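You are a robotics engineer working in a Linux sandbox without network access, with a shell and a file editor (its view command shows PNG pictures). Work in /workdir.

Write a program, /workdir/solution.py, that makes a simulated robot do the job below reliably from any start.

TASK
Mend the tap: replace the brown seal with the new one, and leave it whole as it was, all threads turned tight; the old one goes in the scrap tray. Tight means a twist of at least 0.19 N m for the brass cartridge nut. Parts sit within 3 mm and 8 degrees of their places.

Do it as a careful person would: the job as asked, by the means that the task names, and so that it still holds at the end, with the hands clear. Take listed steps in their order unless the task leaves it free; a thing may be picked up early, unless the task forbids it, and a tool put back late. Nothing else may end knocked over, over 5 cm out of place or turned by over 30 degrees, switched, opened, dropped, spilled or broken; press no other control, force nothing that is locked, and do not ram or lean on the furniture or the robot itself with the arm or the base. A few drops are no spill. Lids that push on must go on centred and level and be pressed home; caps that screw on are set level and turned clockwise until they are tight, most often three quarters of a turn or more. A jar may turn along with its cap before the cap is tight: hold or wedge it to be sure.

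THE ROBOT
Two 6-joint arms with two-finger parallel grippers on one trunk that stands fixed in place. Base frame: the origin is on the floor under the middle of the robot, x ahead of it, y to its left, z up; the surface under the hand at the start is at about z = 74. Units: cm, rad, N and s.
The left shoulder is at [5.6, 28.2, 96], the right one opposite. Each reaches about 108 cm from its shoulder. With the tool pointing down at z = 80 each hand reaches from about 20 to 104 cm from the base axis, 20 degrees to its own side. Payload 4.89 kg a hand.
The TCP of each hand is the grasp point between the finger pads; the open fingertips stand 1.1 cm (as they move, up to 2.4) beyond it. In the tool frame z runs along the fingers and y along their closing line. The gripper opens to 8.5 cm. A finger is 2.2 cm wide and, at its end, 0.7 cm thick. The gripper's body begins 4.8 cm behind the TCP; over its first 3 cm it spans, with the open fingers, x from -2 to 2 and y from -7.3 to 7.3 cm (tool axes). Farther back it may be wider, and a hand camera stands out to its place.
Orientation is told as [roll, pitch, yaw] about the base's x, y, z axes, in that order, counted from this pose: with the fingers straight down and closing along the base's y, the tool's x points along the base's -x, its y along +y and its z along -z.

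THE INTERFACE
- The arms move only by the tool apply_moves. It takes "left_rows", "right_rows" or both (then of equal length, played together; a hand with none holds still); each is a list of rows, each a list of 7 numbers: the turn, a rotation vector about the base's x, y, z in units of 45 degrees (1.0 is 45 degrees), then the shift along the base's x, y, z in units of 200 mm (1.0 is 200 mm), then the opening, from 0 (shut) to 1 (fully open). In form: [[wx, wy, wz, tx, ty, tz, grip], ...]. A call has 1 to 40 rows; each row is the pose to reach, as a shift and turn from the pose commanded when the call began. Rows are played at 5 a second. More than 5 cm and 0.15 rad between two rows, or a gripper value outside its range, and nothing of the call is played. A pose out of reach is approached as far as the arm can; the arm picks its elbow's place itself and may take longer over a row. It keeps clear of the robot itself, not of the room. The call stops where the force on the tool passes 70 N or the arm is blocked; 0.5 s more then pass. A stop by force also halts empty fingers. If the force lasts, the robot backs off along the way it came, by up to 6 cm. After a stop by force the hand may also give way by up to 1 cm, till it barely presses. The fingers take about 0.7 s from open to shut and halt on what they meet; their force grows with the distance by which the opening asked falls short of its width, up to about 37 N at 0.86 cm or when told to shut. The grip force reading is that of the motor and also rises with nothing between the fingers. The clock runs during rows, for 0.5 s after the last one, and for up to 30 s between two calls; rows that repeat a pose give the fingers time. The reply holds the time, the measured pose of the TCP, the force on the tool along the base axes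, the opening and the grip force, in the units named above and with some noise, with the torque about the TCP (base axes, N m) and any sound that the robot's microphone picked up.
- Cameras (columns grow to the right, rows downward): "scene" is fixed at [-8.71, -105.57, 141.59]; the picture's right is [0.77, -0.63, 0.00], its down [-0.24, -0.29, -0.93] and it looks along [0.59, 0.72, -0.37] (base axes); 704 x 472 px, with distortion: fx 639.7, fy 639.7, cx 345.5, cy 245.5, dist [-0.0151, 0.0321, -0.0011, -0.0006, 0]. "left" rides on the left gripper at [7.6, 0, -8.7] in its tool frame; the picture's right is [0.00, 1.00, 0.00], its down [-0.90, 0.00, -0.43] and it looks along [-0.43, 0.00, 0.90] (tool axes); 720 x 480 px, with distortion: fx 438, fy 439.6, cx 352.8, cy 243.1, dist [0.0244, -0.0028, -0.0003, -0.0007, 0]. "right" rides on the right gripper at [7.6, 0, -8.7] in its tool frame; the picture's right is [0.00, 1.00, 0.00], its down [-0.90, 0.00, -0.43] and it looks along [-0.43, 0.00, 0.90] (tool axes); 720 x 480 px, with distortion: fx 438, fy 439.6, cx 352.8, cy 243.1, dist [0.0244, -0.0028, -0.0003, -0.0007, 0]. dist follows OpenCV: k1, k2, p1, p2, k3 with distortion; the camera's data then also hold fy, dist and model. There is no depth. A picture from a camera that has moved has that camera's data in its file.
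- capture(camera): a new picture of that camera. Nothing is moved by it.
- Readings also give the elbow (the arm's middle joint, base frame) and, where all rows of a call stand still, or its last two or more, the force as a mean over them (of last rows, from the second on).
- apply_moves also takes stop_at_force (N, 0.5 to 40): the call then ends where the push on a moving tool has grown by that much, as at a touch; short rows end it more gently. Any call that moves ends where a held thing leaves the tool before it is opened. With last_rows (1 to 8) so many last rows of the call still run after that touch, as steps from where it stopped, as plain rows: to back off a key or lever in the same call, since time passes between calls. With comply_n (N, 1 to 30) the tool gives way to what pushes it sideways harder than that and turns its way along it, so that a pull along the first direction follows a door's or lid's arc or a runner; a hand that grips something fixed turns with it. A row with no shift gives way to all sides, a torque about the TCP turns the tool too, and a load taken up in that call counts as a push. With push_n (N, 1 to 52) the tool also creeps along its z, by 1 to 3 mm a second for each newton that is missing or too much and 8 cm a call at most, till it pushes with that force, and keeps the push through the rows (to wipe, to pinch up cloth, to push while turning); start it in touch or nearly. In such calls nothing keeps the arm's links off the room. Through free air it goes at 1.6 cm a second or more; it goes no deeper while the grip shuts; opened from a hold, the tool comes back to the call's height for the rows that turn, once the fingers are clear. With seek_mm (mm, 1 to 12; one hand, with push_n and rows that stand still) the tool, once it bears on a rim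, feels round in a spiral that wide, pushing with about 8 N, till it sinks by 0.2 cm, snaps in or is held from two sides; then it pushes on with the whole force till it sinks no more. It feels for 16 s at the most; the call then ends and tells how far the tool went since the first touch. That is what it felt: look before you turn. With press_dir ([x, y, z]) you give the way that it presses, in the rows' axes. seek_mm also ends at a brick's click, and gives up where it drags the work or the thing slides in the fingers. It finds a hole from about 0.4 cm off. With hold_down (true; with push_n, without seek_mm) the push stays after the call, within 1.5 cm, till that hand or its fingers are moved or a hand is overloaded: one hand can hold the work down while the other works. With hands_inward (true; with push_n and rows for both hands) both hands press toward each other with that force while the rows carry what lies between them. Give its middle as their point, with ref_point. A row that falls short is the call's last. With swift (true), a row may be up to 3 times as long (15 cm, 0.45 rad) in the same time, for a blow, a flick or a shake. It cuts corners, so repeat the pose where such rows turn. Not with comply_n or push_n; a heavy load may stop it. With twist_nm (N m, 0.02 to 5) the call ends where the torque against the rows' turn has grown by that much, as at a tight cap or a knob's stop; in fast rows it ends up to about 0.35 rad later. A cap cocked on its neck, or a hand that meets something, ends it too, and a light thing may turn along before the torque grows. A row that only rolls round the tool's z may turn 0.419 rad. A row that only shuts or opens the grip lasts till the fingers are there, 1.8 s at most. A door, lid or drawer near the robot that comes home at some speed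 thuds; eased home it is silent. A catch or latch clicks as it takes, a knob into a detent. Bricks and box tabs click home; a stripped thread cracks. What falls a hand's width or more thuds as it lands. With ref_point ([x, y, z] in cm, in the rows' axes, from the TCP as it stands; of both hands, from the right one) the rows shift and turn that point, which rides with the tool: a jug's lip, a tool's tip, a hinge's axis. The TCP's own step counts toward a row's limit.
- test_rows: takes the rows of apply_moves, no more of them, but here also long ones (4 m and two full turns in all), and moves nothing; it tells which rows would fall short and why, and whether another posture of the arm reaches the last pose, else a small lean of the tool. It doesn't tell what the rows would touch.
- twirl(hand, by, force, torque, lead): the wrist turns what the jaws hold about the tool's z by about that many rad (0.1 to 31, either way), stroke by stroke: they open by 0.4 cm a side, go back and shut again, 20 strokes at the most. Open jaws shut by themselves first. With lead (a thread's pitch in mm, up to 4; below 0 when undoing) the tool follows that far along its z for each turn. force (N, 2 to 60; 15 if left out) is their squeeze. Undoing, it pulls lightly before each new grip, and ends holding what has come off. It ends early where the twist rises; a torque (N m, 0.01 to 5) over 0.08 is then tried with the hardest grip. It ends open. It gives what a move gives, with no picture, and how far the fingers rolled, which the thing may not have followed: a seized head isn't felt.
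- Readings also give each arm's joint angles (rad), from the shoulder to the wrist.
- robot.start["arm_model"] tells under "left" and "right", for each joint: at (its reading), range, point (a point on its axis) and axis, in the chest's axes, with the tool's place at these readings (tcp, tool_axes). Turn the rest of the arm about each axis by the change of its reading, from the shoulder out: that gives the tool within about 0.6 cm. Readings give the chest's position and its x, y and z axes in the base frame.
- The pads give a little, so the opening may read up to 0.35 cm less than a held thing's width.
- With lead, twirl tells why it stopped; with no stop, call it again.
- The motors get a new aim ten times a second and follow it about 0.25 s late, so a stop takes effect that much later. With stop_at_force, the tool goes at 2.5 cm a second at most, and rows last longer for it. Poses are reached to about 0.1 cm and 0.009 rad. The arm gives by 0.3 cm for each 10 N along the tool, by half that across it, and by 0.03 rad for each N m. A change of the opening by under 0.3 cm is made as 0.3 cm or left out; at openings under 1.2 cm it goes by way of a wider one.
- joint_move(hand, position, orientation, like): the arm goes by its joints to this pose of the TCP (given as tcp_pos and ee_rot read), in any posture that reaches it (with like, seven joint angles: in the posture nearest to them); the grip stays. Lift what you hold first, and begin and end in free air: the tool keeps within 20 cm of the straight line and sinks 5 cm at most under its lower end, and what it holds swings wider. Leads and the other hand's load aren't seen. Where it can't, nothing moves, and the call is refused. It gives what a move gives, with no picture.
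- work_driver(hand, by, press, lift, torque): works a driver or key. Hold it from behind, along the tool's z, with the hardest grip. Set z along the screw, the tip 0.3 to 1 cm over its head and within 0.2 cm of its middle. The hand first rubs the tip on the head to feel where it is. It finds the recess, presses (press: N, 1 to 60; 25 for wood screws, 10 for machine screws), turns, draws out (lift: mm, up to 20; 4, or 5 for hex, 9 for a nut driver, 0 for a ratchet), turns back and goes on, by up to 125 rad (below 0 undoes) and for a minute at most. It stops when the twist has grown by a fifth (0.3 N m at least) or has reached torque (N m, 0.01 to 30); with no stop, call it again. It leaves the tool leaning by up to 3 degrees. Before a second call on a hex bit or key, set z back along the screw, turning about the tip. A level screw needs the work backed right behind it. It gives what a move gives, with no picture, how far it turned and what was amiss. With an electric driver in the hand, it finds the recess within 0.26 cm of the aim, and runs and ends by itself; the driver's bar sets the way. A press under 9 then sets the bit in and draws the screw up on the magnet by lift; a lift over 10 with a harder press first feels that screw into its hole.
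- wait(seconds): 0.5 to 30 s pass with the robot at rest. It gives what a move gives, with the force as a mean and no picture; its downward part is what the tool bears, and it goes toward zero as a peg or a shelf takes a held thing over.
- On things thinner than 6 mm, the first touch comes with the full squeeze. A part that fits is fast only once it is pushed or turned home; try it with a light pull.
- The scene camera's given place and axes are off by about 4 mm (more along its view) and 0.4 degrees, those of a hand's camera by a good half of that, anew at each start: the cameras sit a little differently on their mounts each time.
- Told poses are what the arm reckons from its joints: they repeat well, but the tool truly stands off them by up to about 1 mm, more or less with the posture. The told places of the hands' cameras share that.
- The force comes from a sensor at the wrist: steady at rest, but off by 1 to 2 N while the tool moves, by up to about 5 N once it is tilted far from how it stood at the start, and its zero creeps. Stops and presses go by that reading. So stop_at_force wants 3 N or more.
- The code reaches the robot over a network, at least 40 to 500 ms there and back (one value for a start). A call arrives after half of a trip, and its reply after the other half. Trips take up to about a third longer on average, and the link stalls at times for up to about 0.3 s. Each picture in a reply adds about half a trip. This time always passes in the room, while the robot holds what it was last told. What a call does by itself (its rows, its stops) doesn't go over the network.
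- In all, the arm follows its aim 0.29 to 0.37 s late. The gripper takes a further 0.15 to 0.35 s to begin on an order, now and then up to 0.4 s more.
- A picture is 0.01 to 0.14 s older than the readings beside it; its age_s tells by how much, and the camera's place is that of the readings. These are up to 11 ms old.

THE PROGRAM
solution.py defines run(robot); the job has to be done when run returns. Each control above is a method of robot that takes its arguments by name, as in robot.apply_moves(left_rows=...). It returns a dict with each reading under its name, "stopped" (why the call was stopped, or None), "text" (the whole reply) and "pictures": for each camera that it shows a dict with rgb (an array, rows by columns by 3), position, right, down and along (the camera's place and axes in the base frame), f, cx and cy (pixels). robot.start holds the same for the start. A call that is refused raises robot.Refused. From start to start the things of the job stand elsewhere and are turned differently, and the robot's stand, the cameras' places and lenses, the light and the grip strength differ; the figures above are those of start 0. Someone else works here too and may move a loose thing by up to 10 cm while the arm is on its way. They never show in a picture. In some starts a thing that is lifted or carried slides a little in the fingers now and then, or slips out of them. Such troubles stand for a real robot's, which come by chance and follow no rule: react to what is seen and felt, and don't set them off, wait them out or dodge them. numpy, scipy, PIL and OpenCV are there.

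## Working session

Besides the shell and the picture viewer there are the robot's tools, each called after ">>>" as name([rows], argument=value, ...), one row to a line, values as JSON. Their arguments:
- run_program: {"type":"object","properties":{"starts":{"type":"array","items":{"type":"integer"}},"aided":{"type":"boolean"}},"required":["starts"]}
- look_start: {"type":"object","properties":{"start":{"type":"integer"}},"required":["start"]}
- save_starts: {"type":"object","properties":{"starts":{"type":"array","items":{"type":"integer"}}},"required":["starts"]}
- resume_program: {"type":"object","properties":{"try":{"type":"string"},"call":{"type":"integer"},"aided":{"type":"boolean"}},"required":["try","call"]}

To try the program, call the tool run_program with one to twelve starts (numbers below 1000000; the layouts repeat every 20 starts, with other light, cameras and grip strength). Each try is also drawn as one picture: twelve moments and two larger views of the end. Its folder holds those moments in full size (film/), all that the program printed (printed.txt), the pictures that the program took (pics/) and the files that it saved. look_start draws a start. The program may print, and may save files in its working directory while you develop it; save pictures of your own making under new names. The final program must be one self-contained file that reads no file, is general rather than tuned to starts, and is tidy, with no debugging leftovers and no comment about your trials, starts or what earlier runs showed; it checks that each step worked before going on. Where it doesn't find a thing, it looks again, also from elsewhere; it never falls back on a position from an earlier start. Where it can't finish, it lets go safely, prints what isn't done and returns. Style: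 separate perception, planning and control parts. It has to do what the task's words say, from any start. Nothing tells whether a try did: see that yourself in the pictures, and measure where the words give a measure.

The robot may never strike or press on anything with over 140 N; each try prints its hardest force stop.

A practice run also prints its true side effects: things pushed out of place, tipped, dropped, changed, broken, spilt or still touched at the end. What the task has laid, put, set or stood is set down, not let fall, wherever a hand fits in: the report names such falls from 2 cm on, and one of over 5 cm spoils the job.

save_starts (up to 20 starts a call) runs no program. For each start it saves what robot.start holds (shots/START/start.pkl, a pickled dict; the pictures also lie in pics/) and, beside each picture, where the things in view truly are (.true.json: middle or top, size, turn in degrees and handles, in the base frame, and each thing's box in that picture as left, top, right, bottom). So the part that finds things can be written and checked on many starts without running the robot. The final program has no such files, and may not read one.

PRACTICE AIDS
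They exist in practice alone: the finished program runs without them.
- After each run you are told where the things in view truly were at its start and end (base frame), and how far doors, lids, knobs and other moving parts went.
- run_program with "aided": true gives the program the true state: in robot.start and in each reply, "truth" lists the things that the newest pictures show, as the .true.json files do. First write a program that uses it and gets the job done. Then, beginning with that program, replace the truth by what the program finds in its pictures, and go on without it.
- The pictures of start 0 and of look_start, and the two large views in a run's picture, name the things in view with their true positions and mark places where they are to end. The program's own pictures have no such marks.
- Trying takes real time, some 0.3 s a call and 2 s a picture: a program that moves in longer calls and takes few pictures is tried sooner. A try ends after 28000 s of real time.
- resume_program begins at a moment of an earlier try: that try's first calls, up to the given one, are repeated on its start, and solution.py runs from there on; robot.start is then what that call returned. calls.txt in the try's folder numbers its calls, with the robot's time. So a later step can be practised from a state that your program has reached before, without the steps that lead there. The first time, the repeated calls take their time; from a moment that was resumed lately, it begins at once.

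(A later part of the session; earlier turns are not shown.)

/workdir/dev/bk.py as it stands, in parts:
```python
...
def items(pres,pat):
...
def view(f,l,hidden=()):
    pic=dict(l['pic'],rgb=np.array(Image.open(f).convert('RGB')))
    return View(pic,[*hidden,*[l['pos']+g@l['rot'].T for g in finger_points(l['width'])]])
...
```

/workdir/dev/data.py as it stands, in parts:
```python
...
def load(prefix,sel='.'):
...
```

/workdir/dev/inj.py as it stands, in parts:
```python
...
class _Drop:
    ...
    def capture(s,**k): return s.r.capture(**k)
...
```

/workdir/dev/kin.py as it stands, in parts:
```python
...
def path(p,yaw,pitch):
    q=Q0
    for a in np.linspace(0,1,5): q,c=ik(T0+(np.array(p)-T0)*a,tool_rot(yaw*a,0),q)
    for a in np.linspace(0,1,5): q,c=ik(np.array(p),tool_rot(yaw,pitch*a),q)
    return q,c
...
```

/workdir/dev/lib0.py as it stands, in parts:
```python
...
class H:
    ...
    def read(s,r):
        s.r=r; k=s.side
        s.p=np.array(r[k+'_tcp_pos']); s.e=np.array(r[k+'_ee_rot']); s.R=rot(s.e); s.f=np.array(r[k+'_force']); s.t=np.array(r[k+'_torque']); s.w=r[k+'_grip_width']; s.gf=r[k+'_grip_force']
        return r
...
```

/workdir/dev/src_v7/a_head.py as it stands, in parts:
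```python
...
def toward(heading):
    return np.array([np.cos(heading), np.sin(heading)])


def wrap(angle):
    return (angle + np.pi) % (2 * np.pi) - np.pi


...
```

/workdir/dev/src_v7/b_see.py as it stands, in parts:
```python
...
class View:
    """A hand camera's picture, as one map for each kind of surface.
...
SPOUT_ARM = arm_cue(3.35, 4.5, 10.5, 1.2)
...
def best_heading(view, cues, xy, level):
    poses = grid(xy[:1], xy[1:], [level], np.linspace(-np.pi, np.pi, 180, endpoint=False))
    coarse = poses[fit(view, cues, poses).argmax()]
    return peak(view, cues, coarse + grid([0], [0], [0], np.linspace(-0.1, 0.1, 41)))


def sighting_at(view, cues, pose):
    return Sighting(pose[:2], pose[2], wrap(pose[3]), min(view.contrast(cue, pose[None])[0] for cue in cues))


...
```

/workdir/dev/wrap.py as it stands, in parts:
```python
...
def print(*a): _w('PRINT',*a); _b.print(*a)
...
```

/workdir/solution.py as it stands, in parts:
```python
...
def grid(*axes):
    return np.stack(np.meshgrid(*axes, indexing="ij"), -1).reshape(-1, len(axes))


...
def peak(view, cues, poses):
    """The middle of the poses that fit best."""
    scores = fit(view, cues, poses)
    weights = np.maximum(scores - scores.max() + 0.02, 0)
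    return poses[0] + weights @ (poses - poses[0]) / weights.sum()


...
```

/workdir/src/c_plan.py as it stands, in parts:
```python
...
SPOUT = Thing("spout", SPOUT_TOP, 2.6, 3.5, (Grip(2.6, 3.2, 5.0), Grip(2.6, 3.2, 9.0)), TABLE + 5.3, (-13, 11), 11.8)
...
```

>>> run_program(starts=[4100,4206,4302,4405,4510,4613,4714,4817,4919,5001,5103,5208])

```text
start 4100: the program ran to its end; ended at 773 s after 368 calls; force stops 0; side effects: none; picture: runs/066_start4100/film.png
truly, at the start (base frame, cm): new seal middle [73.6, -24.3, 75.7], turned -114.0 degrees; chrome spout middle [65.0, 7.6, 81.0], turned -140.0 degrees; white bearing ring middle [68.0, 4.0, 83.2], turned -90.0 degrees; chrome dome middle [68.0, 4.0, 85.4], turned -90.0 degrees; tap lever middle [64.7, 4.0, 88.7], turned -90.0 degrees; brown seal middle [68.0, 4.0, 79.0], turned -90.0 degrees; scrap tray top [71.0, 34.0, 74.4], turned -90.0 degrees; scrap tray middle [71.0, 34.0, 75.2], turned -90.0 degrees
truly, at the end (base frame, cm): new seal middle [68.0, 3.9, 79.0], turned -91.0 degrees; chrome spout middle [65.1, 7.6, 81.0], turned -141.0 degrees; white bearing ring middle [68.0, 4.0, 83.2], turned -87.0 degrees; chrome dome middle [68.0, 4.0, 85.3], turned -94.0 degrees; tap lever middle [64.7, 4.1, 88.7], turned -91.0 degrees; brown seal middle [71.2, 32.8, 74.7], turned -90.0 degrees; scrap tray top [71.0, 34.0, 74.4], turned -90.0 degrees
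Trying again to put back the spout: it slipped out of the fingers.
The nut holds a twist of 0.49 N m after 4.3 turns.
The tap is mended and the old seal lies in the scrap tray.

start 4206: the program ran to its end; ended at 672 s after 326 calls; force stops 0; side effects: none; picture: runs/066_start4206/film.png
truly, at the start (base frame, cm): new seal middle [59.0, -25.1, 75.7], turned -51.0 degrees; chrome spout middle [70.0, -7.4, 81.0], turned -140.0 degrees; white bearing ring middle [73.0, -10.9, 83.2], turned -90.0 degrees; chrome dome middle [73.0, -11.0, 85.4], turned -90.0 degrees; tap lever middle [69.7, -11.0, 88.7], turned -90.0 degrees; brown seal middle [73.0, -11.0, 79.0], turned -90.0 degrees; scrap tray top [76.0, 19.0, 74.4], turned -90.0 degrees; seal rest middle [59.0, -25.1, 74.7], turned -51.0 degrees; tap leaflet middle [92.1, -46.4, 87.3], turned -83.0 degrees
truly, at the end (base frame, cm): new seal middle [73.0, -11.0, 79.0], turned -90.0 degrees; chrome spout middle [70.0, -7.4, 81.0], turned -141.0 degrees; white bearing ring middle [73.0, -11.0, 83.2], turned -87.0 degrees; chrome dome middle [73.0, -11.0, 85.3], turned -90.0 degrees; tap lever middle [69.7, -10.9, 88.7], turned -90.0 degrees; brown seal middle [76.2, 18.2, 74.7], turned -90.0 degrees; scrap tray top [76.0, 19.0, 74.4], turned -90.0 degrees; seal rest middle [59.0, -25.0, 74.7], turned -51.0 degrees; flow meter middle [66.2, 45.9, 79.3], turned -90.0 degrees
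The nut holds a twist of 0.61 N m after 4.3 turns.
The tap is mended and the old seal lies in the scrap tray.

start 4302: the program ran to its end; ended at 692 s after 324 calls; force stops 0; side effects: none; picture: runs/066_start4302/film.png
truly, at the start (base frame, cm): new seal middle [58.6, -19.0, 75.7], turned -89.0 degrees; chrome spout middle [65.0, 2.6, 81.0], turned -140.0 degrees; white bearing ring middle [68.0, -1.0, 83.2], turned -90.0 degrees; chrome dome middle [68.0, -1.0, 85.4], turned -90.0 degrees; tap lever middle [64.7, -1.0, 88.7], turned -90.0 degrees; brown seal middle [68.0, -1.0, 79.0], turned -90.0 degrees; scrap tray top [71.0, 29.0, 74.4], turned -90.0 degrees; seal rest middle [58.6, -19.0, 74.7], turned -89.0 degrees; tap leaflet middle [88.3, -24.7, 87.3], turned -104.0 degrees; scrap tray middle [71.0, 29.0, 75.2], turned -90.0 degrees
truly, at the end (base frame, cm): new seal middle [67.9, -1.1, 79.0], turned -92.0 degrees; chrome spout middle [65.1, 2.6, 81.0], turned -142.0 degrees; chrome dome middle [68.0, -1.0, 85.3], turned -90.0 degrees; tap lever middle [64.7, -1.0, 88.7], turned -91.0 degrees; brown seal middle [71.1, 27.7, 74.7], turned -89.0 degrees; scrap tray top [71.0, 29.0, 74.4], turned -90.0 degrees; flow meter middle [61.2, 55.9, 79.3], turned -90.0 degrees; flow meter middle [61.2, 62.5, 79.3], turned -90.0 degrees; seal rest middle [58.5, -18.9, 74.7], turned -88.0 degrees; tap leaflet middle [88.3, -24.7, 87.3], turned -104.0 degrees; brass air vent middle [67.6, 55.9, 79.1], turned -90.0 degrees; brass air vent middle [67.6, 62.5, 79.1], turned -90.0 degrees
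The nut holds a twist of 0.63 N m after 4.3 turns.
The tap is mended and the old seal lies in the scrap tray.

start 4405: the program ran to its end; ended at 973 s after 431 calls; force stops 0; side effects: none; picture: runs/066_start4405/film.png
truly, at the start (base frame, cm): new seal middle [57.0, -24.3, 75.7], turned -86.0 degrees; chrome spout middle [65.0, -2.4, 81.0], turned -140.0 degrees; white bearing ring middle [68.0, -6.0, 83.2], turned -90.0 degrees; chrome dome middle [68.0, -6.0, 85.4], turned -90.0 degrees; tap lever middle [64.7, -6.0, 88.7], turned -90.0 degrees; brown seal middle [68.0, -6.0, 79.0], turned -90.0 degrees; scrap tray top [71.0, 24.0, 74.4], turned -90.0 degrees; tap leaflet middle [87.3, -31.6, 87.3], turned -101.0 degrees; scrap tray middle [71.0, 24.0, 75.2], turned -90.0 degrees; seal rest middle [57.0, -24.3, 74.7], turned -86.0 degrees; flow meter middle [61.2, 50.9, 79.3], turned -90.0 degrees; brass air vent middle [67.6, 50.9, 79.1], turned -90.0 degrees
truly, at the end (base frame, cm): new seal middle [68.0, -6.0, 79.0], turned -93.0 degrees; chrome spout middle [65.2, -2.4, 81.0], turned -142.0 degrees; chrome dome middle [68.1, -6.0, 85.3], turned -88.0 degrees; tap lever middle [64.7, -6.0, 88.7], turned -91.0 degrees; brown seal middle [71.0, 22.7, 74.7], turned -90.0 degrees; scrap tray top [71.0, 24.0, 74.4], turned -90.0 degrees; flow meter middle [61.2, 57.5, 79.3], turned -90.0 degrees; flow meter middle [61.2, 50.9, 79.3], turned -90.0 degrees; flow meter middle [61.2, 64.1, 79.3], turned -90.0 degrees; seal rest middle [57.0, -24.3, 74.7], turned -86.0 degrees; tap leaflet middle [87.3, -31.6, 87.3], turned -101.0 degrees; brass air vent middle [67.6, 57.5, 79.1], turned -90.0 degrees; brass air vent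 middle [67.6, 50.9, 79.1], turned -90.0 degrees; flow meter middle [67.6, 64.1, 79.3], turned -90.0 degrees
Trying again to take off the lever: it slipped out of the fingers.
Trying again to take off the lever: it slipped out of the fingers.
Trying again to put back the spout: the fingers did not find it.
The nut holds a twist of 0.76 N m after 4.4 turns.
The tap is mended and the old seal lies in the scrap tray.

start 4510: the program ran to its end; ended at 699 s after 330 calls; force stops 0; side effects: none; picture: runs/066_start4510/film.png
truly, at the start (base frame, cm): new seal middle [53.3, -14.1, 75.7], turned -93.0 degrees; chrome spout middle [60.0, 7.6, 81.0], turned -140.0 degrees; white bearing ring middle [63.0, 4.0, 83.2], turned -90.0 degrees; chrome dome middle [63.0, 4.0, 85.4], turned -90.0 degrees; tap lever middle [59.7, 4.0, 88.7], turned -90.0 degrees; brown seal middle [63.0, 4.0, 79.0], turned -90.0 degrees; scrap tray top [66.0, 34.0, 74.4], turned -90.0 degrees; seal rest middle [53.3, -14.1, 74.7], turned -93.0 degrees; tap leaflet middle [83.9, -10.1, 87.3], turned -107.0 degrees; scrap tray middle [66.0, 34.0, 75.2], turned -90.0 degrees
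truly, at the end (base frame, cm): new seal middle [63.0, 3.9, 79.0], turned -94.0 degrees; chrome spout middle [60.1, 7.6, 81.0], turned -141.0 degrees; white bearing ring middle [63.0, 4.0, 83.2], turned -91.0 degrees; chrome dome middle [63.0, 4.0, 85.3], turned -90.0 degrees; tap lever middle [59.7, 4.0, 88.7], turned -90.0 degrees; brown seal middle [66.2, 33.2, 74.7], turned -90.0 degrees; scrap tray top [66.0, 34.0, 74.4], turned -90.0 degrees; tap leaflet middle [83.9, -10.1, 87.3], turned -107.0 degrees; flow meter middle [56.2, 60.9, 79.3], turned -90.0 degrees; flow meter middle [56.2, 67.5, 79.3], turned -90.0 degrees; brass air vent middle [62.6, 60.9, 79.1], turned -90.0 degrees; seal rest middle [53.3, -14.1, 74.7], turned -93.0 degrees; flow meter middle [56.2, 74.1, 79.3], turned -90.0 degrees; brass air vent middle [62.6, 67.5, 79.1], turned -90.0 degrees; flow meter middle [62.6, 74.1, 79.3], turned -90.0 degrees; dial thermometer middle [69.2, 63.5, 77.8], turned -90.0 degrees
The nut holds a twist of 0.58 N m after 4.3 turns.
The tap is mended and the old seal lies in the scrap tray.

start 4613: the program ran to its end; ended at 673 s after 327 calls; force stops 0; side effects: none; picture: runs/066_start4613/film.png
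truly, at the start (base frame, cm): new seal middle [59.0, -16.0, 75.7], turned -74.0 degrees; chrome spout middle [65.0, 2.6, 81.0], turned -140.0 degrees; white bearing ring middle [68.0, -1.0, 83.2], turned -90.0 degrees; chrome dome middle [68.0, -1.0, 85.4], turned -90.0 degrees; tap lever middle [64.7, -1.0, 88.7], turned -90.0 degrees; brown seal middle [68.0, -1.0, 79.0], turned -90.0 degrees; scrap tray top [71.0, 29.0, 74.4], turned -90.0 degrees; seal rest middle [59.0, -16.0, 74.7], turned -74.0 degrees
truly, at the end (base frame, cm): new seal middle [68.0, -1.0, 79.0], turned -94.0 degrees; chrome spout middle [65.0, 2.6, 81.0], turned -140.0 degrees; chrome dome middle [68.0, -1.0, 85.4], turned -90.0 degrees; tap lever middle [64.7, -1.0, 88.7], turned -90.0 degrees; brown seal middle [71.3, 27.8, 74.7], turned -89.0 degrees; scrap tray top [71.0, 29.0, 74.4], turned -90.0 degrees; seal rest middle [59.0, -15.9, 74.7], turned -74.0 degrees; flow meter middle [61.2, 55.9, 79.3], turned -90.0 degrees; flow meter middle [61.2, 62.5, 79.3], turned -90.0 degrees; flow meter middle [61.2, 69.1, 79.3], turned -90.0 degrees; brass air vent middle [67.6, 55.9, 79.1], turned -90.0 degrees; brass air vent middle [67.6, 62.5, 79.1], turned -90.0 degrees; tap leaflet middle [89.3, -28.7, 87.3], turned -98.0 degrees
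The nut holds a twist of 0.58 N m after 4.0 turns.
The tap is mended and the old seal lies in the scrap tray.

start 4714: the program ran to its end; ended at 695 s after 321 calls; force stops 0; side effects: none; picture: runs/066_start4714/film.png
truly, at the start (base frame, cm): new seal middle [55.7, -25.5, 75.7], turned -76.0 degrees; chrome spout middle [65.0, -2.4, 81.0], turned -140.0 degrees; white bearing ring middle [68.0, -6.0, 83.2], turned -90.0 degrees; chrome dome middle [68.0, -6.0, 85.4], turned -90.0 degrees; tap lever middle [64.7, -6.0, 88.7], turned -90.0 degrees; brown seal middle [68.0, -6.0, 79.0], turned -90.0 degrees; scrap tray top [71.0, 24.0, 74.4], turned -90.0 degrees; scrap tray middle [71.0, 24.0, 75.2], turned -90.0 degrees; seal rest middle [55.7, -25.5, 74.7], turned -76.0 degrees; flow meter middle [61.2, 50.9, 79.3], turned -90.0 degrees; brass air vent middle [67.6, 50.9, 79.1], turned -90.0 degrees; tap leaflet middle [88.7, -28.1, 87.3], turned -93.0 degrees; dial thermometer middle [74.2, 53.5, 77.8], turned -90.0 degrees
truly, at the end (base frame, cm): new seal middle [68.0, -6.0, 79.0], turned -92.0 degrees; chrome spout middle [65.0, -2.4, 81.0], turned -141.0 degrees; chrome dome middle [68.0, -6.0, 85.3], turned -90.0 degrees; tap lever middle [64.7, -6.0, 88.7], turned -91.0 degrees; brown seal middle [71.3, 23.0, 74.7], turned -90.0 degrees; scrap tray top [71.0, 24.0, 74.4], turned -90.0 degrees; flow meter middle [61.2, 57.5, 79.3], turned -90.0 degrees; flow meter middle [61.2, 50.9, 79.3], turned -90.0 degrees; tap leaflet middle [88.7, -28.1, 87.3], turned -93.0 degrees; seal rest middle [55.7, -25.4, 74.7], turned -76.0 degrees; brass air vent middle [67.6, 57.5, 79.1], turned -90.0 degrees; brass air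 vent middle [67.6, 50.9, 79.1], turned -90.0 degrees; flow meter middle [67.6, 64.1, 79.3], turned -90.0 degrees
The nut holds a twist of 0.68 N m after 4.2 turns.
The tap is mended and the old seal lies in the scrap tray.

start 4817: the program ran to its end; ended at 705 s after 339 calls; force stops 0; side effects: none; picture: runs/066_start4817/film.png
truly, at the start (base frame, cm): new seal middle [64.9, -31.3, 75.7], turned -122.0 degrees; chrome spout middle [65.0, 2.6, 81.0], turned -140.0 degrees; white bearing ring middle [68.0, -1.0, 83.2], turned -90.0 degrees; chrome dome middle [68.0, -1.0, 85.4], turned -90.0 degrees; tap lever middle [64.7, -1.0, 88.7], turned -90.0 degrees; brown seal middle [68.0, -1.0, 79.0], turned -90.0 degrees; scrap tray top [71.0, 29.0, 74.4], turned -90.0 degrees; scrap tray middle [71.0, 29.0, 75.2], turned -90.0 degrees; seal rest middle [64.9, -31.3, 74.7], turned -122.0 degrees; tap leaflet middle [89.0, -25.7, 87.3], turned -81.0 degrees
truly, at the end (base frame, cm): new seal middle [67.9, -1.0, 79.0], turned -89.0 degrees; chrome spout middle [65.1, 2.6, 81.0], turned -141.0 degrees; white bearing ring middle [68.0, -1.0, 83.2], turned -92.0 degrees; chrome dome middle [68.0, -1.0, 85.3], turned -89.0 degrees; tap lever middle [64.7, -0.9, 88.7], turned -91.0 degrees; brown seal middle [71.2, 28.3, 74.7], turned -90.0 degrees; scrap tray top [71.0, 29.0, 74.4], turned -90.0 degrees; flow meter middle [61.2, 55.9, 79.3], turned -90.0 degrees; flow meter middle [61.2, 62.5, 79.3], turned -90.0 degrees; flow meter middle [61.2, 69.1, 79.3], turned -90.0 degrees; tap leaflet middle [89.0, -25.7, 87.3], turned -81.0 degrees; brass air vent middle [67.6, 55.9, 79.1], turned -90.0 degrees; brass air vent middle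 [67.6, 62.5, 79.1], turned -90.0 degrees
The nut holds a twist of 0.40 N m after 4.3 turns.
Trying again to put back the dome: the fingers did not find it.
The tap is mended and the old seal lies in the scrap tray.

start 4919: the program ran to its end; ended at 875 s after 374 calls; force stops 0; side effects: none; picture: runs/066_start4919/film.png
truly, at the start (base frame, cm): new seal middle [65.6, -11.7, 75.7], turned -129.0 degrees; chrome spout middle [70.0, 7.6, 81.0], turned -140.0 degrees; white bearing ring middle [73.0, 4.0, 83.2], turned -90.0 degrees; chrome dome middle [73.0, 4.0, 85.4], turned -90.0 degrees; tap lever middle [69.7, 4.0, 88.7], turned -90.0 degrees; brown seal middle [73.0, 4.0, 79.0], turned -90.0 degrees; scrap tray top [76.0, 34.0, 74.4], turned -90.0 degrees; seal rest middle [65.6, -11.7, 74.7], turned -129.0 degrees
truly, at the end (base frame, cm): new seal middle [73.0, 3.9, 79.0], turned -92.0 degrees; chrome spout middle [70.3, 7.7, 81.0], turned -144.0 degrees; chrome dome middle [73.0, 4.0, 85.3], turned -90.0 degrees; tap lever middle [69.7, 4.1, 88.7], turned -92.0 degrees; brown seal middle [76.3, 32.8, 74.7], turned -91.0 degrees; scrap tray top [76.1, 34.0, 74.4], turned -90.0 degrees; seal rest middle [65.9, -11.8, 74.7], turned -129.0 degrees; flow meter middle [66.2, 60.9, 79.3], turned -90.0 degrees; flow meter middle [66.2, 67.5, 79.3], turned -90.0 degrees
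Trying again to take off the lever: it slipped out of the fingers.
The nut holds a twist of 0.41 N m after 4.3 turns.
The tap is mended and the old seal lies in the scrap tray.

start 5001: the program ran to its end; ended at 847 s after 371 calls; force stops 0; side effects: none; picture: runs/066_start5001/film.png
truly, at the start (base frame, cm): new seal middle [65.6, -23.4, 75.7], turned -105.0 degrees; chrome spout middle [65.0, -2.4, 81.0], turned -140.0 degrees; white bearing ring middle [68.0, -6.0, 83.2], turned -90.0 degrees; chrome dome middle [68.0, -6.0, 85.4], turned -90.0 degrees; tap lever middle [64.7, -6.0, 88.7], turned -90.0 degrees; brown seal middle [68.0, -6.0, 79.0], turned -90.0 degrees; scrap tray top [71.0, 24.0, 74.4], turned -90.0 degrees; seal rest middle [65.6, -23.4, 74.7], turned -105.0 degrees; scrap tray middle [71.0, 24.0, 75.2], turned -90.0 degrees
truly, at the end (base frame, cm): new seal middle [68.1, -6.0, 79.0], turned -91.0 degrees; chrome spout middle [65.1, -2.4, 81.0], turned -141.0 degrees; white bearing ring middle [68.0, -6.0, 83.2], turned -91.0 degrees; chrome dome middle [68.0, -6.0, 85.4], turned -90.0 degrees; tap lever middle [64.7, -6.0, 88.7], turned -90.0 degrees; brown seal middle [71.5, 23.1, 74.7], turned -89.0 degrees; scrap tray top [71.0, 24.0, 74.4], turned -90.0 degrees; seal rest middle [65.6, -23.3, 74.7], turned -105.0 degrees; flow meter middle [61.2, 57.5, 79.3], turned -90.0 degrees; flow meter middle [61.2, 50.9, 79.3], turned -90.0 degrees; flow meter middle [61.2, 64.1, 79.3], turned -90.0 degrees; brass air vent middle [67.6, 57.5, 79.1], turned -90.0 degrees; brass air vent middle [67.6, 50.9, 79.1], turned -90.0 degrees; flow meter middle [67.6, 64.1, 79.3], turned -90.0 degrees
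Trying again to take off the nut: it slipped out of the fingers.
The nut holds a twist of 0.65 N m after 4.2 turns.
The tap is mended and the old seal lies in the scrap tray.

start 5103: the program ran to its end; ended at 713 s after 334 calls; force stops 0; side effects: none; picture: runs/066_start5103/film.png
truly, at the start (base frame, cm): new seal middle [53.5, -27.1, 75.7], turned -123.0 degrees; chrome spout middle [60.0, 2.6, 81.0], turned -140.0 degrees; white bearing ring middle [63.0, -1.0, 83.2], turned -90.0 degrees; chrome dome middle [63.0, -1.0, 85.4], turned -90.0 degrees; tap lever middle [59.7, -1.0, 88.7], turned -90.0 degrees; brown seal middle [63.0, -1.0, 79.0], turned -90.0 degrees; scrap tray top [66.0, 29.0, 74.4], turned -90.0 degrees; seal rest middle [53.5, -27.1, 74.7], turned -123.0 degrees
truly, at the end (base frame, cm): new seal middle [62.9, -1.1, 79.0], turned -91.0 degrees; chrome spout middle [60.1, 2.6, 81.0], turned -142.0 degrees; chrome dome middle [63.0, -1.0, 85.3], turned -90.0 degrees; tap lever middle [59.7, -0.9, 88.8], turned -91.0 degrees; brown seal middle [66.1, 27.9, 74.7], turned -89.0 degrees; scrap tray top [66.0, 29.0, 74.4], turned -90.0 degrees; flow meter middle [56.2, 55.9, 79.3], turned -90.0 degrees; brass air vent middle [62.6, 55.9, 79.1], turned -90.0 degrees; tap leaflet middle [88.0, -25.1, 87.3], turned -80.0 degrees; parts block middle [62.5, 62.5, 75.3], turned -90.0 degrees; seal rest middle [53.5, -27.1, 74.7], turned -123.0 degrees
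The nut holds a twist of 0.68 N m after 4.3 turns.
The tap is mended and the old seal lies in the scrap tray.

start 5208: the program ran to its end; ended at 1101 s after 476 calls; force stops 0; side effects: none; picture: runs/066_start5208/film.png
truly, at the start (base frame, cm): new seal middle [55.7, -20.5, 75.7], turned -120.0 degrees; chrome spout middle [65.0, 12.6, 81.0], turned -140.0 degrees; white bearing ring middle [68.0, 9.0, 83.2], turned -90.0 degrees; chrome dome middle [68.0, 9.0, 85.4], turned -90.0 degrees; tap lever middle [64.7, 9.0, 88.7], turned -90.0 degrees; brown seal middle [68.0, 9.0, 79.0], turned -90.0 degrees; scrap tray top [71.0, 39.0, 74.4], turned -90.0 degrees; scrap tray middle [71.0, 39.0, 75.2], turned -90.0 degrees; flow meter middle [61.2, 65.9, 79.3], turned -90.0 degrees
truly, at the end (base frame, cm): new seal middle [68.0, 9.0, 79.0], turned -89.0 degrees; chrome spout middle [65.1, 12.5, 81.0], turned -141.0 degrees; white bearing ring middle [68.0, 9.0, 83.2], turned -91.0 degrees; chrome dome middle [68.0, 9.0, 85.4], turned -94.0 degrees; tap lever middle [64.7, 9.0, 88.8], turned -89.0 degrees; brown seal middle [71.1, 37.9, 74.7], turned -90.0 degrees; scrap tray top [71.0, 39.0, 74.4], turned -90.0 degrees; tap leaflet middle [94.2, -5.6, 87.3], turned -90.0 degrees
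Trying again to take off the lever: it slipped out of the fingers.
Trying again to put back the spout: it slipped out of the fingers.
Trying again to put back the nut: it slipped out of the fingers.
Trying again to put back the nut: it slipped out of the fingers.
Trying again to put back the nut: it slipped out of the fingers.
The nut holds a twist of 0.41 N m after 4.1 turns.
The tap is mended and the old seal lies in the scrap tray.
```

```bash
cd /workdir; ls runs/066_start4919 runs/066_start4919/film; python -c "
from PIL import Image
print(Image.open('runs/066_start4919/film.png').size)"; head -40 runs/066_start4919/calls.txt | tr '\n' ';'
```

```text
runs/066_start4919:
calls.txt
film
film.png
pics
printed.txt
solution.py

runs/066_start4919/film:
00_0s.png
01_26s.png
02_71s.png
03_103s.png
04_156s.png
05_202s.png
06_281s.png
07_352s.png
08_493s.png
09_612s.png
10_798s.png
11_875s.png
(1280, 1000)
1 1.2 s apply_moves;2 4.3 s apply_moves;3 6.7 s apply_moves;4 6.8 s capture;5 9.6 s apply_moves;6 9.9 s capture;7 13.8 s apply_moves;8 14.0 s capture;9 19.4 s apply_moves;10 21.7 s apply_moves;11 21.9 s capture;12 26.4 s apply_moves;13 26.6 s capture;14 28.1 s apply_moves;15 31.1 s apply_moves;16 33.9 s apply_moves;17 36.6 s apply_moves;18 38.1 s apply_moves;19 40.6 s apply_moves;20 42.5 s apply_moves;21 42.8 s capture;22 46.2 s apply_moves;23 46.4 s capture;24 49.1 s apply_moves;25 49.4 s capture;26 54.7 s apply_moves;27 59.4 s apply_moves;28 59.6 s capture;29 63.0 s apply_moves;30 63.2 s capture;31 66.8 s apply_moves;32 67.0 s capture;33 71.5 s apply_moves;34 71.7 s capture;35 76.2 s apply_moves;36 76.4 s capture;37 80.9 s apply_moves;38 81.1 s capture;39 88.6 s apply_moves;40 91.3 s apply_moves;
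```

View /workdir/runs/066_start4919/film.png

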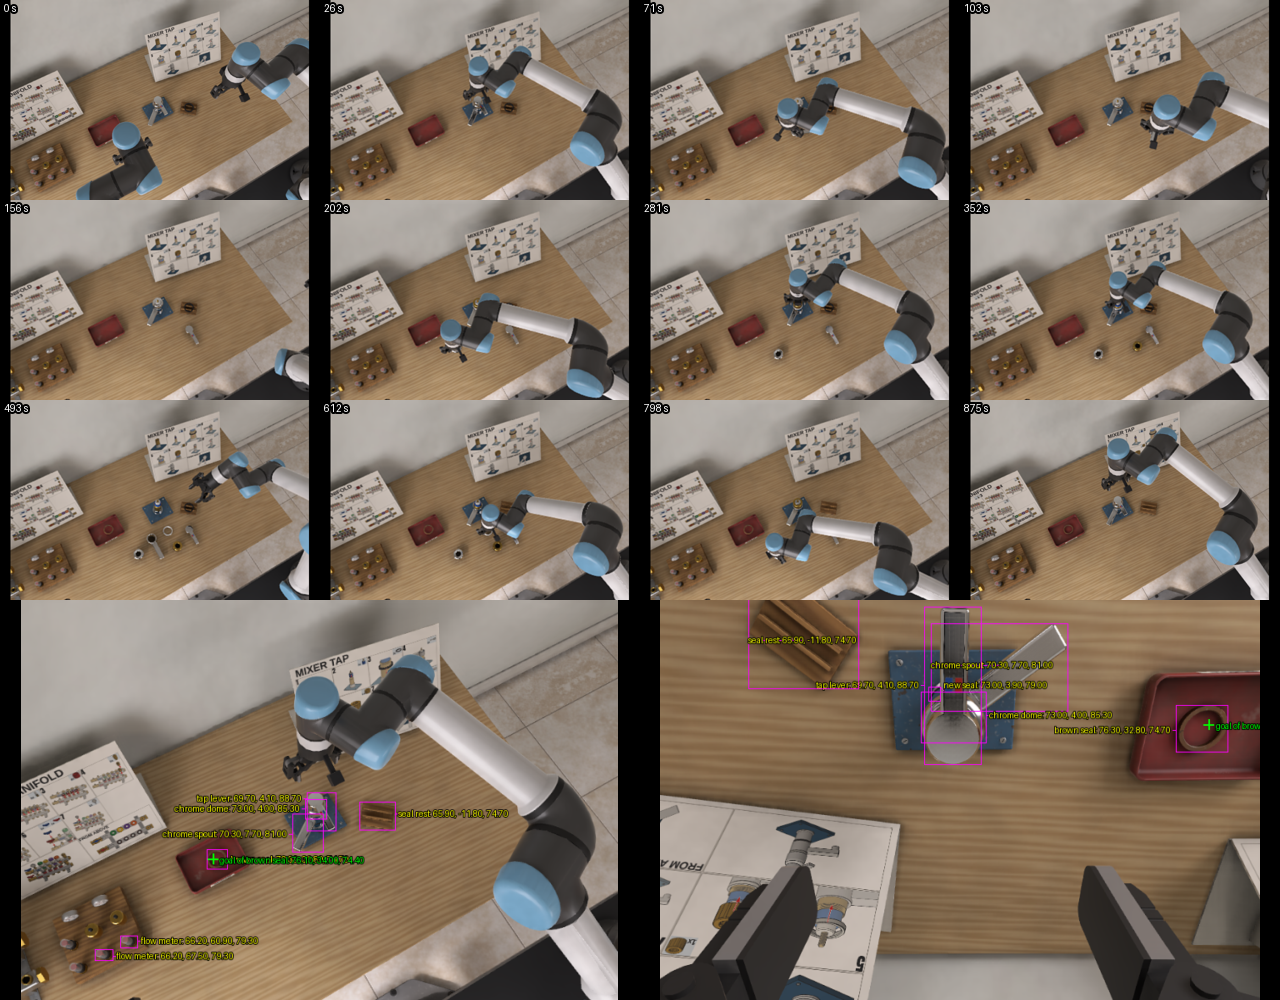

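```bash
cd /workdir; cat > /tmp/f.py <<'E'
exec(open('dev/bk.py').read().split("if __name__")[0])
import json
E={}
for d,f,l in items(['058','059','06'],r'(spout|lever) see_on_tap'):
    T=[t for t in l['truth'] if 'spout' in t['name'] and 'centre' in t]
    if not T or abs(T[0]['centre'][2]-81)>0.2: continue
    h=np.radians(T[0]['yaw']-90); yaw=np.arctan2(-l['rot'][1,0],-l['rot'][0,0])
    if abs(wrap(yaw+np.pi-h))>0.12: continue
    S=[eval(x[6:]) for x in open(d+'/log.txt') if x.startswith('STATE')]
    if not S: continue
    l['pic']['position']=l['pic']['position']-l['rot'][:,:2]@S[0]['bias']
    v=view(f,l); p=best_heading(v,[SPOUT_ARM],l['pos'][:2],SPOUT.seat)
    E.setdefault(os.path.basename(d),[]).append(round(float(np.degrees(wrap(p[3]-h))),1))
a=np.array([x for v in E.values() for x in v]); print(len(a),np.percentile(a,[0,5,50,95,100]))
sp=np.array([max(v)-min(v) for v in E.values() if len(v)>1]); print('spread in a run',np.percentile(sp,[50,90,100]))
for d in sorted(glob.glob('runs/066*')):
    out=[]
    for f in sorted(glob.glob(d+'/pics/*right.json'),key=lambda f:int(os.path.basename(f).split('_')[0])):
        c=json.load(open(f)); pos=np.array(c['position'])
        if abs(pos[2]-105.7)>0.6: continue
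        r=np.array(c['right']); yaw=np.arctan2(-r[0],r[1])
        if abs(wrap(yaw+np.radians(50)))>0.2: continue
        v=View(dict(c,rgb=np.array(Image.open(f[:-5]+'.png').convert('RGB'))),[]); xy=pos[:2]+7.6*toward(yaw)
        p=best_heading(v,[SPOUT_ARM],xy,SPOUT.seat); s=sighting_at(v,[SPOUT_ARM],p)
        if s.score>0.4: out.append(round(float(np.degrees(s.heading)),1))
    print(d[-4:],out)
E
python /tmp/f.py
```

```text
185 [-2.7  -1.4  -0.3   2.88  9.6 ]
spread in a run [ 0.8   1.69 11.3 ]
4100 [131.0, 132.2, 132.6, 130.7]
4206 [131.6, 130.7, 131.4, 130.0]
4302 [127.7, 129.4, 128.4, 127.5]
4405 [130.2, 130.7, 130.2, 128.7]
4510 [131.4, 129.9, 129.3, 129.0]
4613 [129.2, 130.0, 129.0, 129.6]
4714 [129.6, 128.6, 128.7, 128.7]
4817 [129.9, 127.6, 128.7, 127.6]
4919 [128.1, 128.7, 128.2, 127.4]
5001 [130.6, 129.6, 128.9, 128.2]
5103 [129.9, 130.6, 130.1, 129.2]
5208 [129.1, 128.6, 128.6, 128.2]
```

```bash
cd /workdir; cat > /tmp/f.py <<'E'
exec(open('dev/bk.py').read().split("if __name__")[0])
E={}
def free(v,xy):
    p=best_heading(v,[SPOUT_ARM],xy,SPOUT.seat); side=toward(p[3]+np.pi/2)
    g=grid(np.linspace(-0.25,0.25,21),np.linspace(-0.09,0.09,37))
    poses=p+np.c_[np.outer(g[:,0]-7.5*g[:,1],side),0*g[:,0],g[:,1]]
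    return p[3],peak(v,[SPOUT_ARM],poses)[3]
for d,f,l in items(['041','058','059','06'],r'(spout|lever) see_on_tap'):
    T=[t for t in l['truth'] if 'spout' in t['name'] and 'centre' in t]
    if not T or abs(T[0]['centre'][2]-81)>0.06 or T[0]['tilt']>1: continue
    h=np.radians(T[0]['yaw']-90); yaw=np.arctan2(-l['rot'][1,0],-l['rot'][0,0])
    if abs(wrap(yaw+np.pi-h))>0.12: continue
    S=[eval(x[6:]) for x in open(d+'/log.txt') if x.startswith('STATE')]
    if not S: continue
    if 'lever' in l['tag'] and any('tap lever' in t['name'] and t.get('centre',[0,0,0])[2]>85 for t in l['truth']): continue
    l['pic']['position']=l['pic']['position']-l['rot'][:,:2]@S[0]['bias']
    v=view(f,l); E.setdefault(os.path.basename(d),[]).append(np.degrees(wrap(np.array(free(v,l['pos'][:2]))-h)))
a=np.array([x for v in E.values() for x in v]); print(len(a),len(E))
for j,n in enumerate(('pinned','free')):
    sp=np.array([np.ptp(np.array(v)[:,j]) for v in E.values() if len(v)>1])
    print(n,np.percentile(a[:,j],[0,5,50,95,100]).round(1),'first',np.percentile([v[0][j] for v in E.values()],[0,5,50,95,100]).round(1),'spread',np.percentile(sp,[50,90,100]).round(1))
print([(k,np.array(v).round(1).tolist()) for k,v in E.items() if np.abs(v).max()>2.2])
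E
python /tmp/f.py; cat > /tmp/body.py <<'E'
def run(robot):
    r=robot.capture(camera='right')
    print([(t['name'],t.get('centre'),t['yaw']) for t in r['truth'] if 'spout' in t['name'] or 'lever' in t['name']])
E
cp solution.py /tmp/final_v7.py; cp /tmp/body.py solution.py
```

```text
189 58
pinned [-2.7 -1.4 -0.3  2.4  9.6] first [-1.6 -1.1 -0.2  0.4  0.6] spread [ 0.8  1.7 11.3]
free [-2.1 -0.8  1.1  2.3  5.4] first [-0.9 -0.7  1.   1.7  2.1] spread [0.7 2.2 5.3]
[('060_start145', [[0.1, 0.5], [-1.7, 0.1], [-1.0, 2.3], [-0.5, 2.1], [-0.3, 2.2], [9.6, 5.4], [9.1, 4.6], [6.7, 3.0], [4.3, 4.2], [6.2, 2.3], [3.9, 2.3], [5.9, 2.0], [3.3, 4.3], [4.1, 2.1], [3.9, 1.7]]), ('063_start152', [[-0.7, 1.4], [-0.6, 1.3], [-2.7, -0.3]]), ('064_start206', [[-0.5, 0.9], [0.7, 2.6], [0.1, 2.7]]), ('064_start219', [[0.1, 1.7], [0.6, 0.7], [0.7, 2.4]])]
```

>>> resume_program(try="066_start4919", call=22, aided=true)

```text
start 4919: the program ran to its end; ended at 47 s after 1 calls; force stops 0; side effects: none; picture: runs/067_start4919/film.png
truly, at the start (base frame, cm): new seal middle [65.6, -11.7, 75.7], turned -129.0 degrees; chrome spout middle [70.0, 7.6, 81.0], turned -140.0 degrees; white bearing ring middle [73.0, 4.0, 83.2], turned -90.0 degrees; chrome dome middle [73.0, 4.0, 85.4], turned -90.0 degrees; tap lever middle [69.7, 4.0, 88.7], turned -90.0 degrees; brown seal middle [73.0, 4.0, 79.0], turned -90.0 degrees; scrap tray top [76.0, 34.0, 74.4], turned -90.0 degrees; seal rest middle [65.6, -11.7, 74.7], turned -129.0 degrees
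truly, at the end (base frame, cm): new seal middle [65.6, -11.7, 75.7], turned -129.0 degrees; chrome spout middle [70.0, 7.5, 81.0], turned -139.0 degrees; white bearing ring middle [73.0, 4.0, 83.2], turned -89.0 degrees; chrome dome middle [73.0, 4.0, 85.4], turned -90.0 degrees; blue cartridge middle [73.0, 4.0, 86.0], turned -90.0 degrees; brass cartridge nut middle [73.0, 4.0, 85.0], turned -90.0 degrees; tap lever middle [61.0, 8.4, 75.3], turned 157.0 degrees; brown seal middle [73.0, 4.0, 79.0], turned -90.0 degrees; scrap tray top [76.0, 34.0, 74.4], turned -90.0 degrees; seal rest middle [65.6, -11.7, 74.7], turned -129.0 degrees; scrap tray middle [76.0, 34.0, 75.2], turned -90.0 degrees; tap leaflet middle [95.2, -25.5, 87.3], turned -98.0 degrees; flow meter middle [66.2, 60.9, 79.3], turned -90.0 degrees; flow meter middle [66.2, 67.5, 79.3], turned -90.0 degrees
[('chrome spout', [70.0, 7.5, 81.0], -139.0), ('tap lever', [61.0, 8.4, 75.3], 157.0)]
```

```bash
cd /workdir; cp /tmp/final_v7.py solution.py; md5sum solution.py
```

```text
f0cbf2beb396cbc757b5d16ad89823ea  solution.py
```

```bash
cd /workdir; md5sum solution.py /tmp/final_v7.py; wc -l src/*.py solution.py; ls runs | tail -20
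```

```text
f0cbf2beb396cbc757b5d16ad89823ea  solution.py
f0cbf2beb396cbc757b5d16ad89823ea  /tmp/final_v7.py
    53 src/a_head.py
   205 src/b_see.py
   310 src/c_plan.py
   764 src/d_ctl.py
  1332 solution.py
  2664 total
064_start208
064_start210
064_start213
064_start215
064_start217
064_start219
065_start217
066_start4100
066_start4206
066_start4302
066_start4405
066_start4510
066_start4613
066_start4714
066_start4817
066_start4919
066_start5001
066_start5103
066_start5208
067_start4919
```

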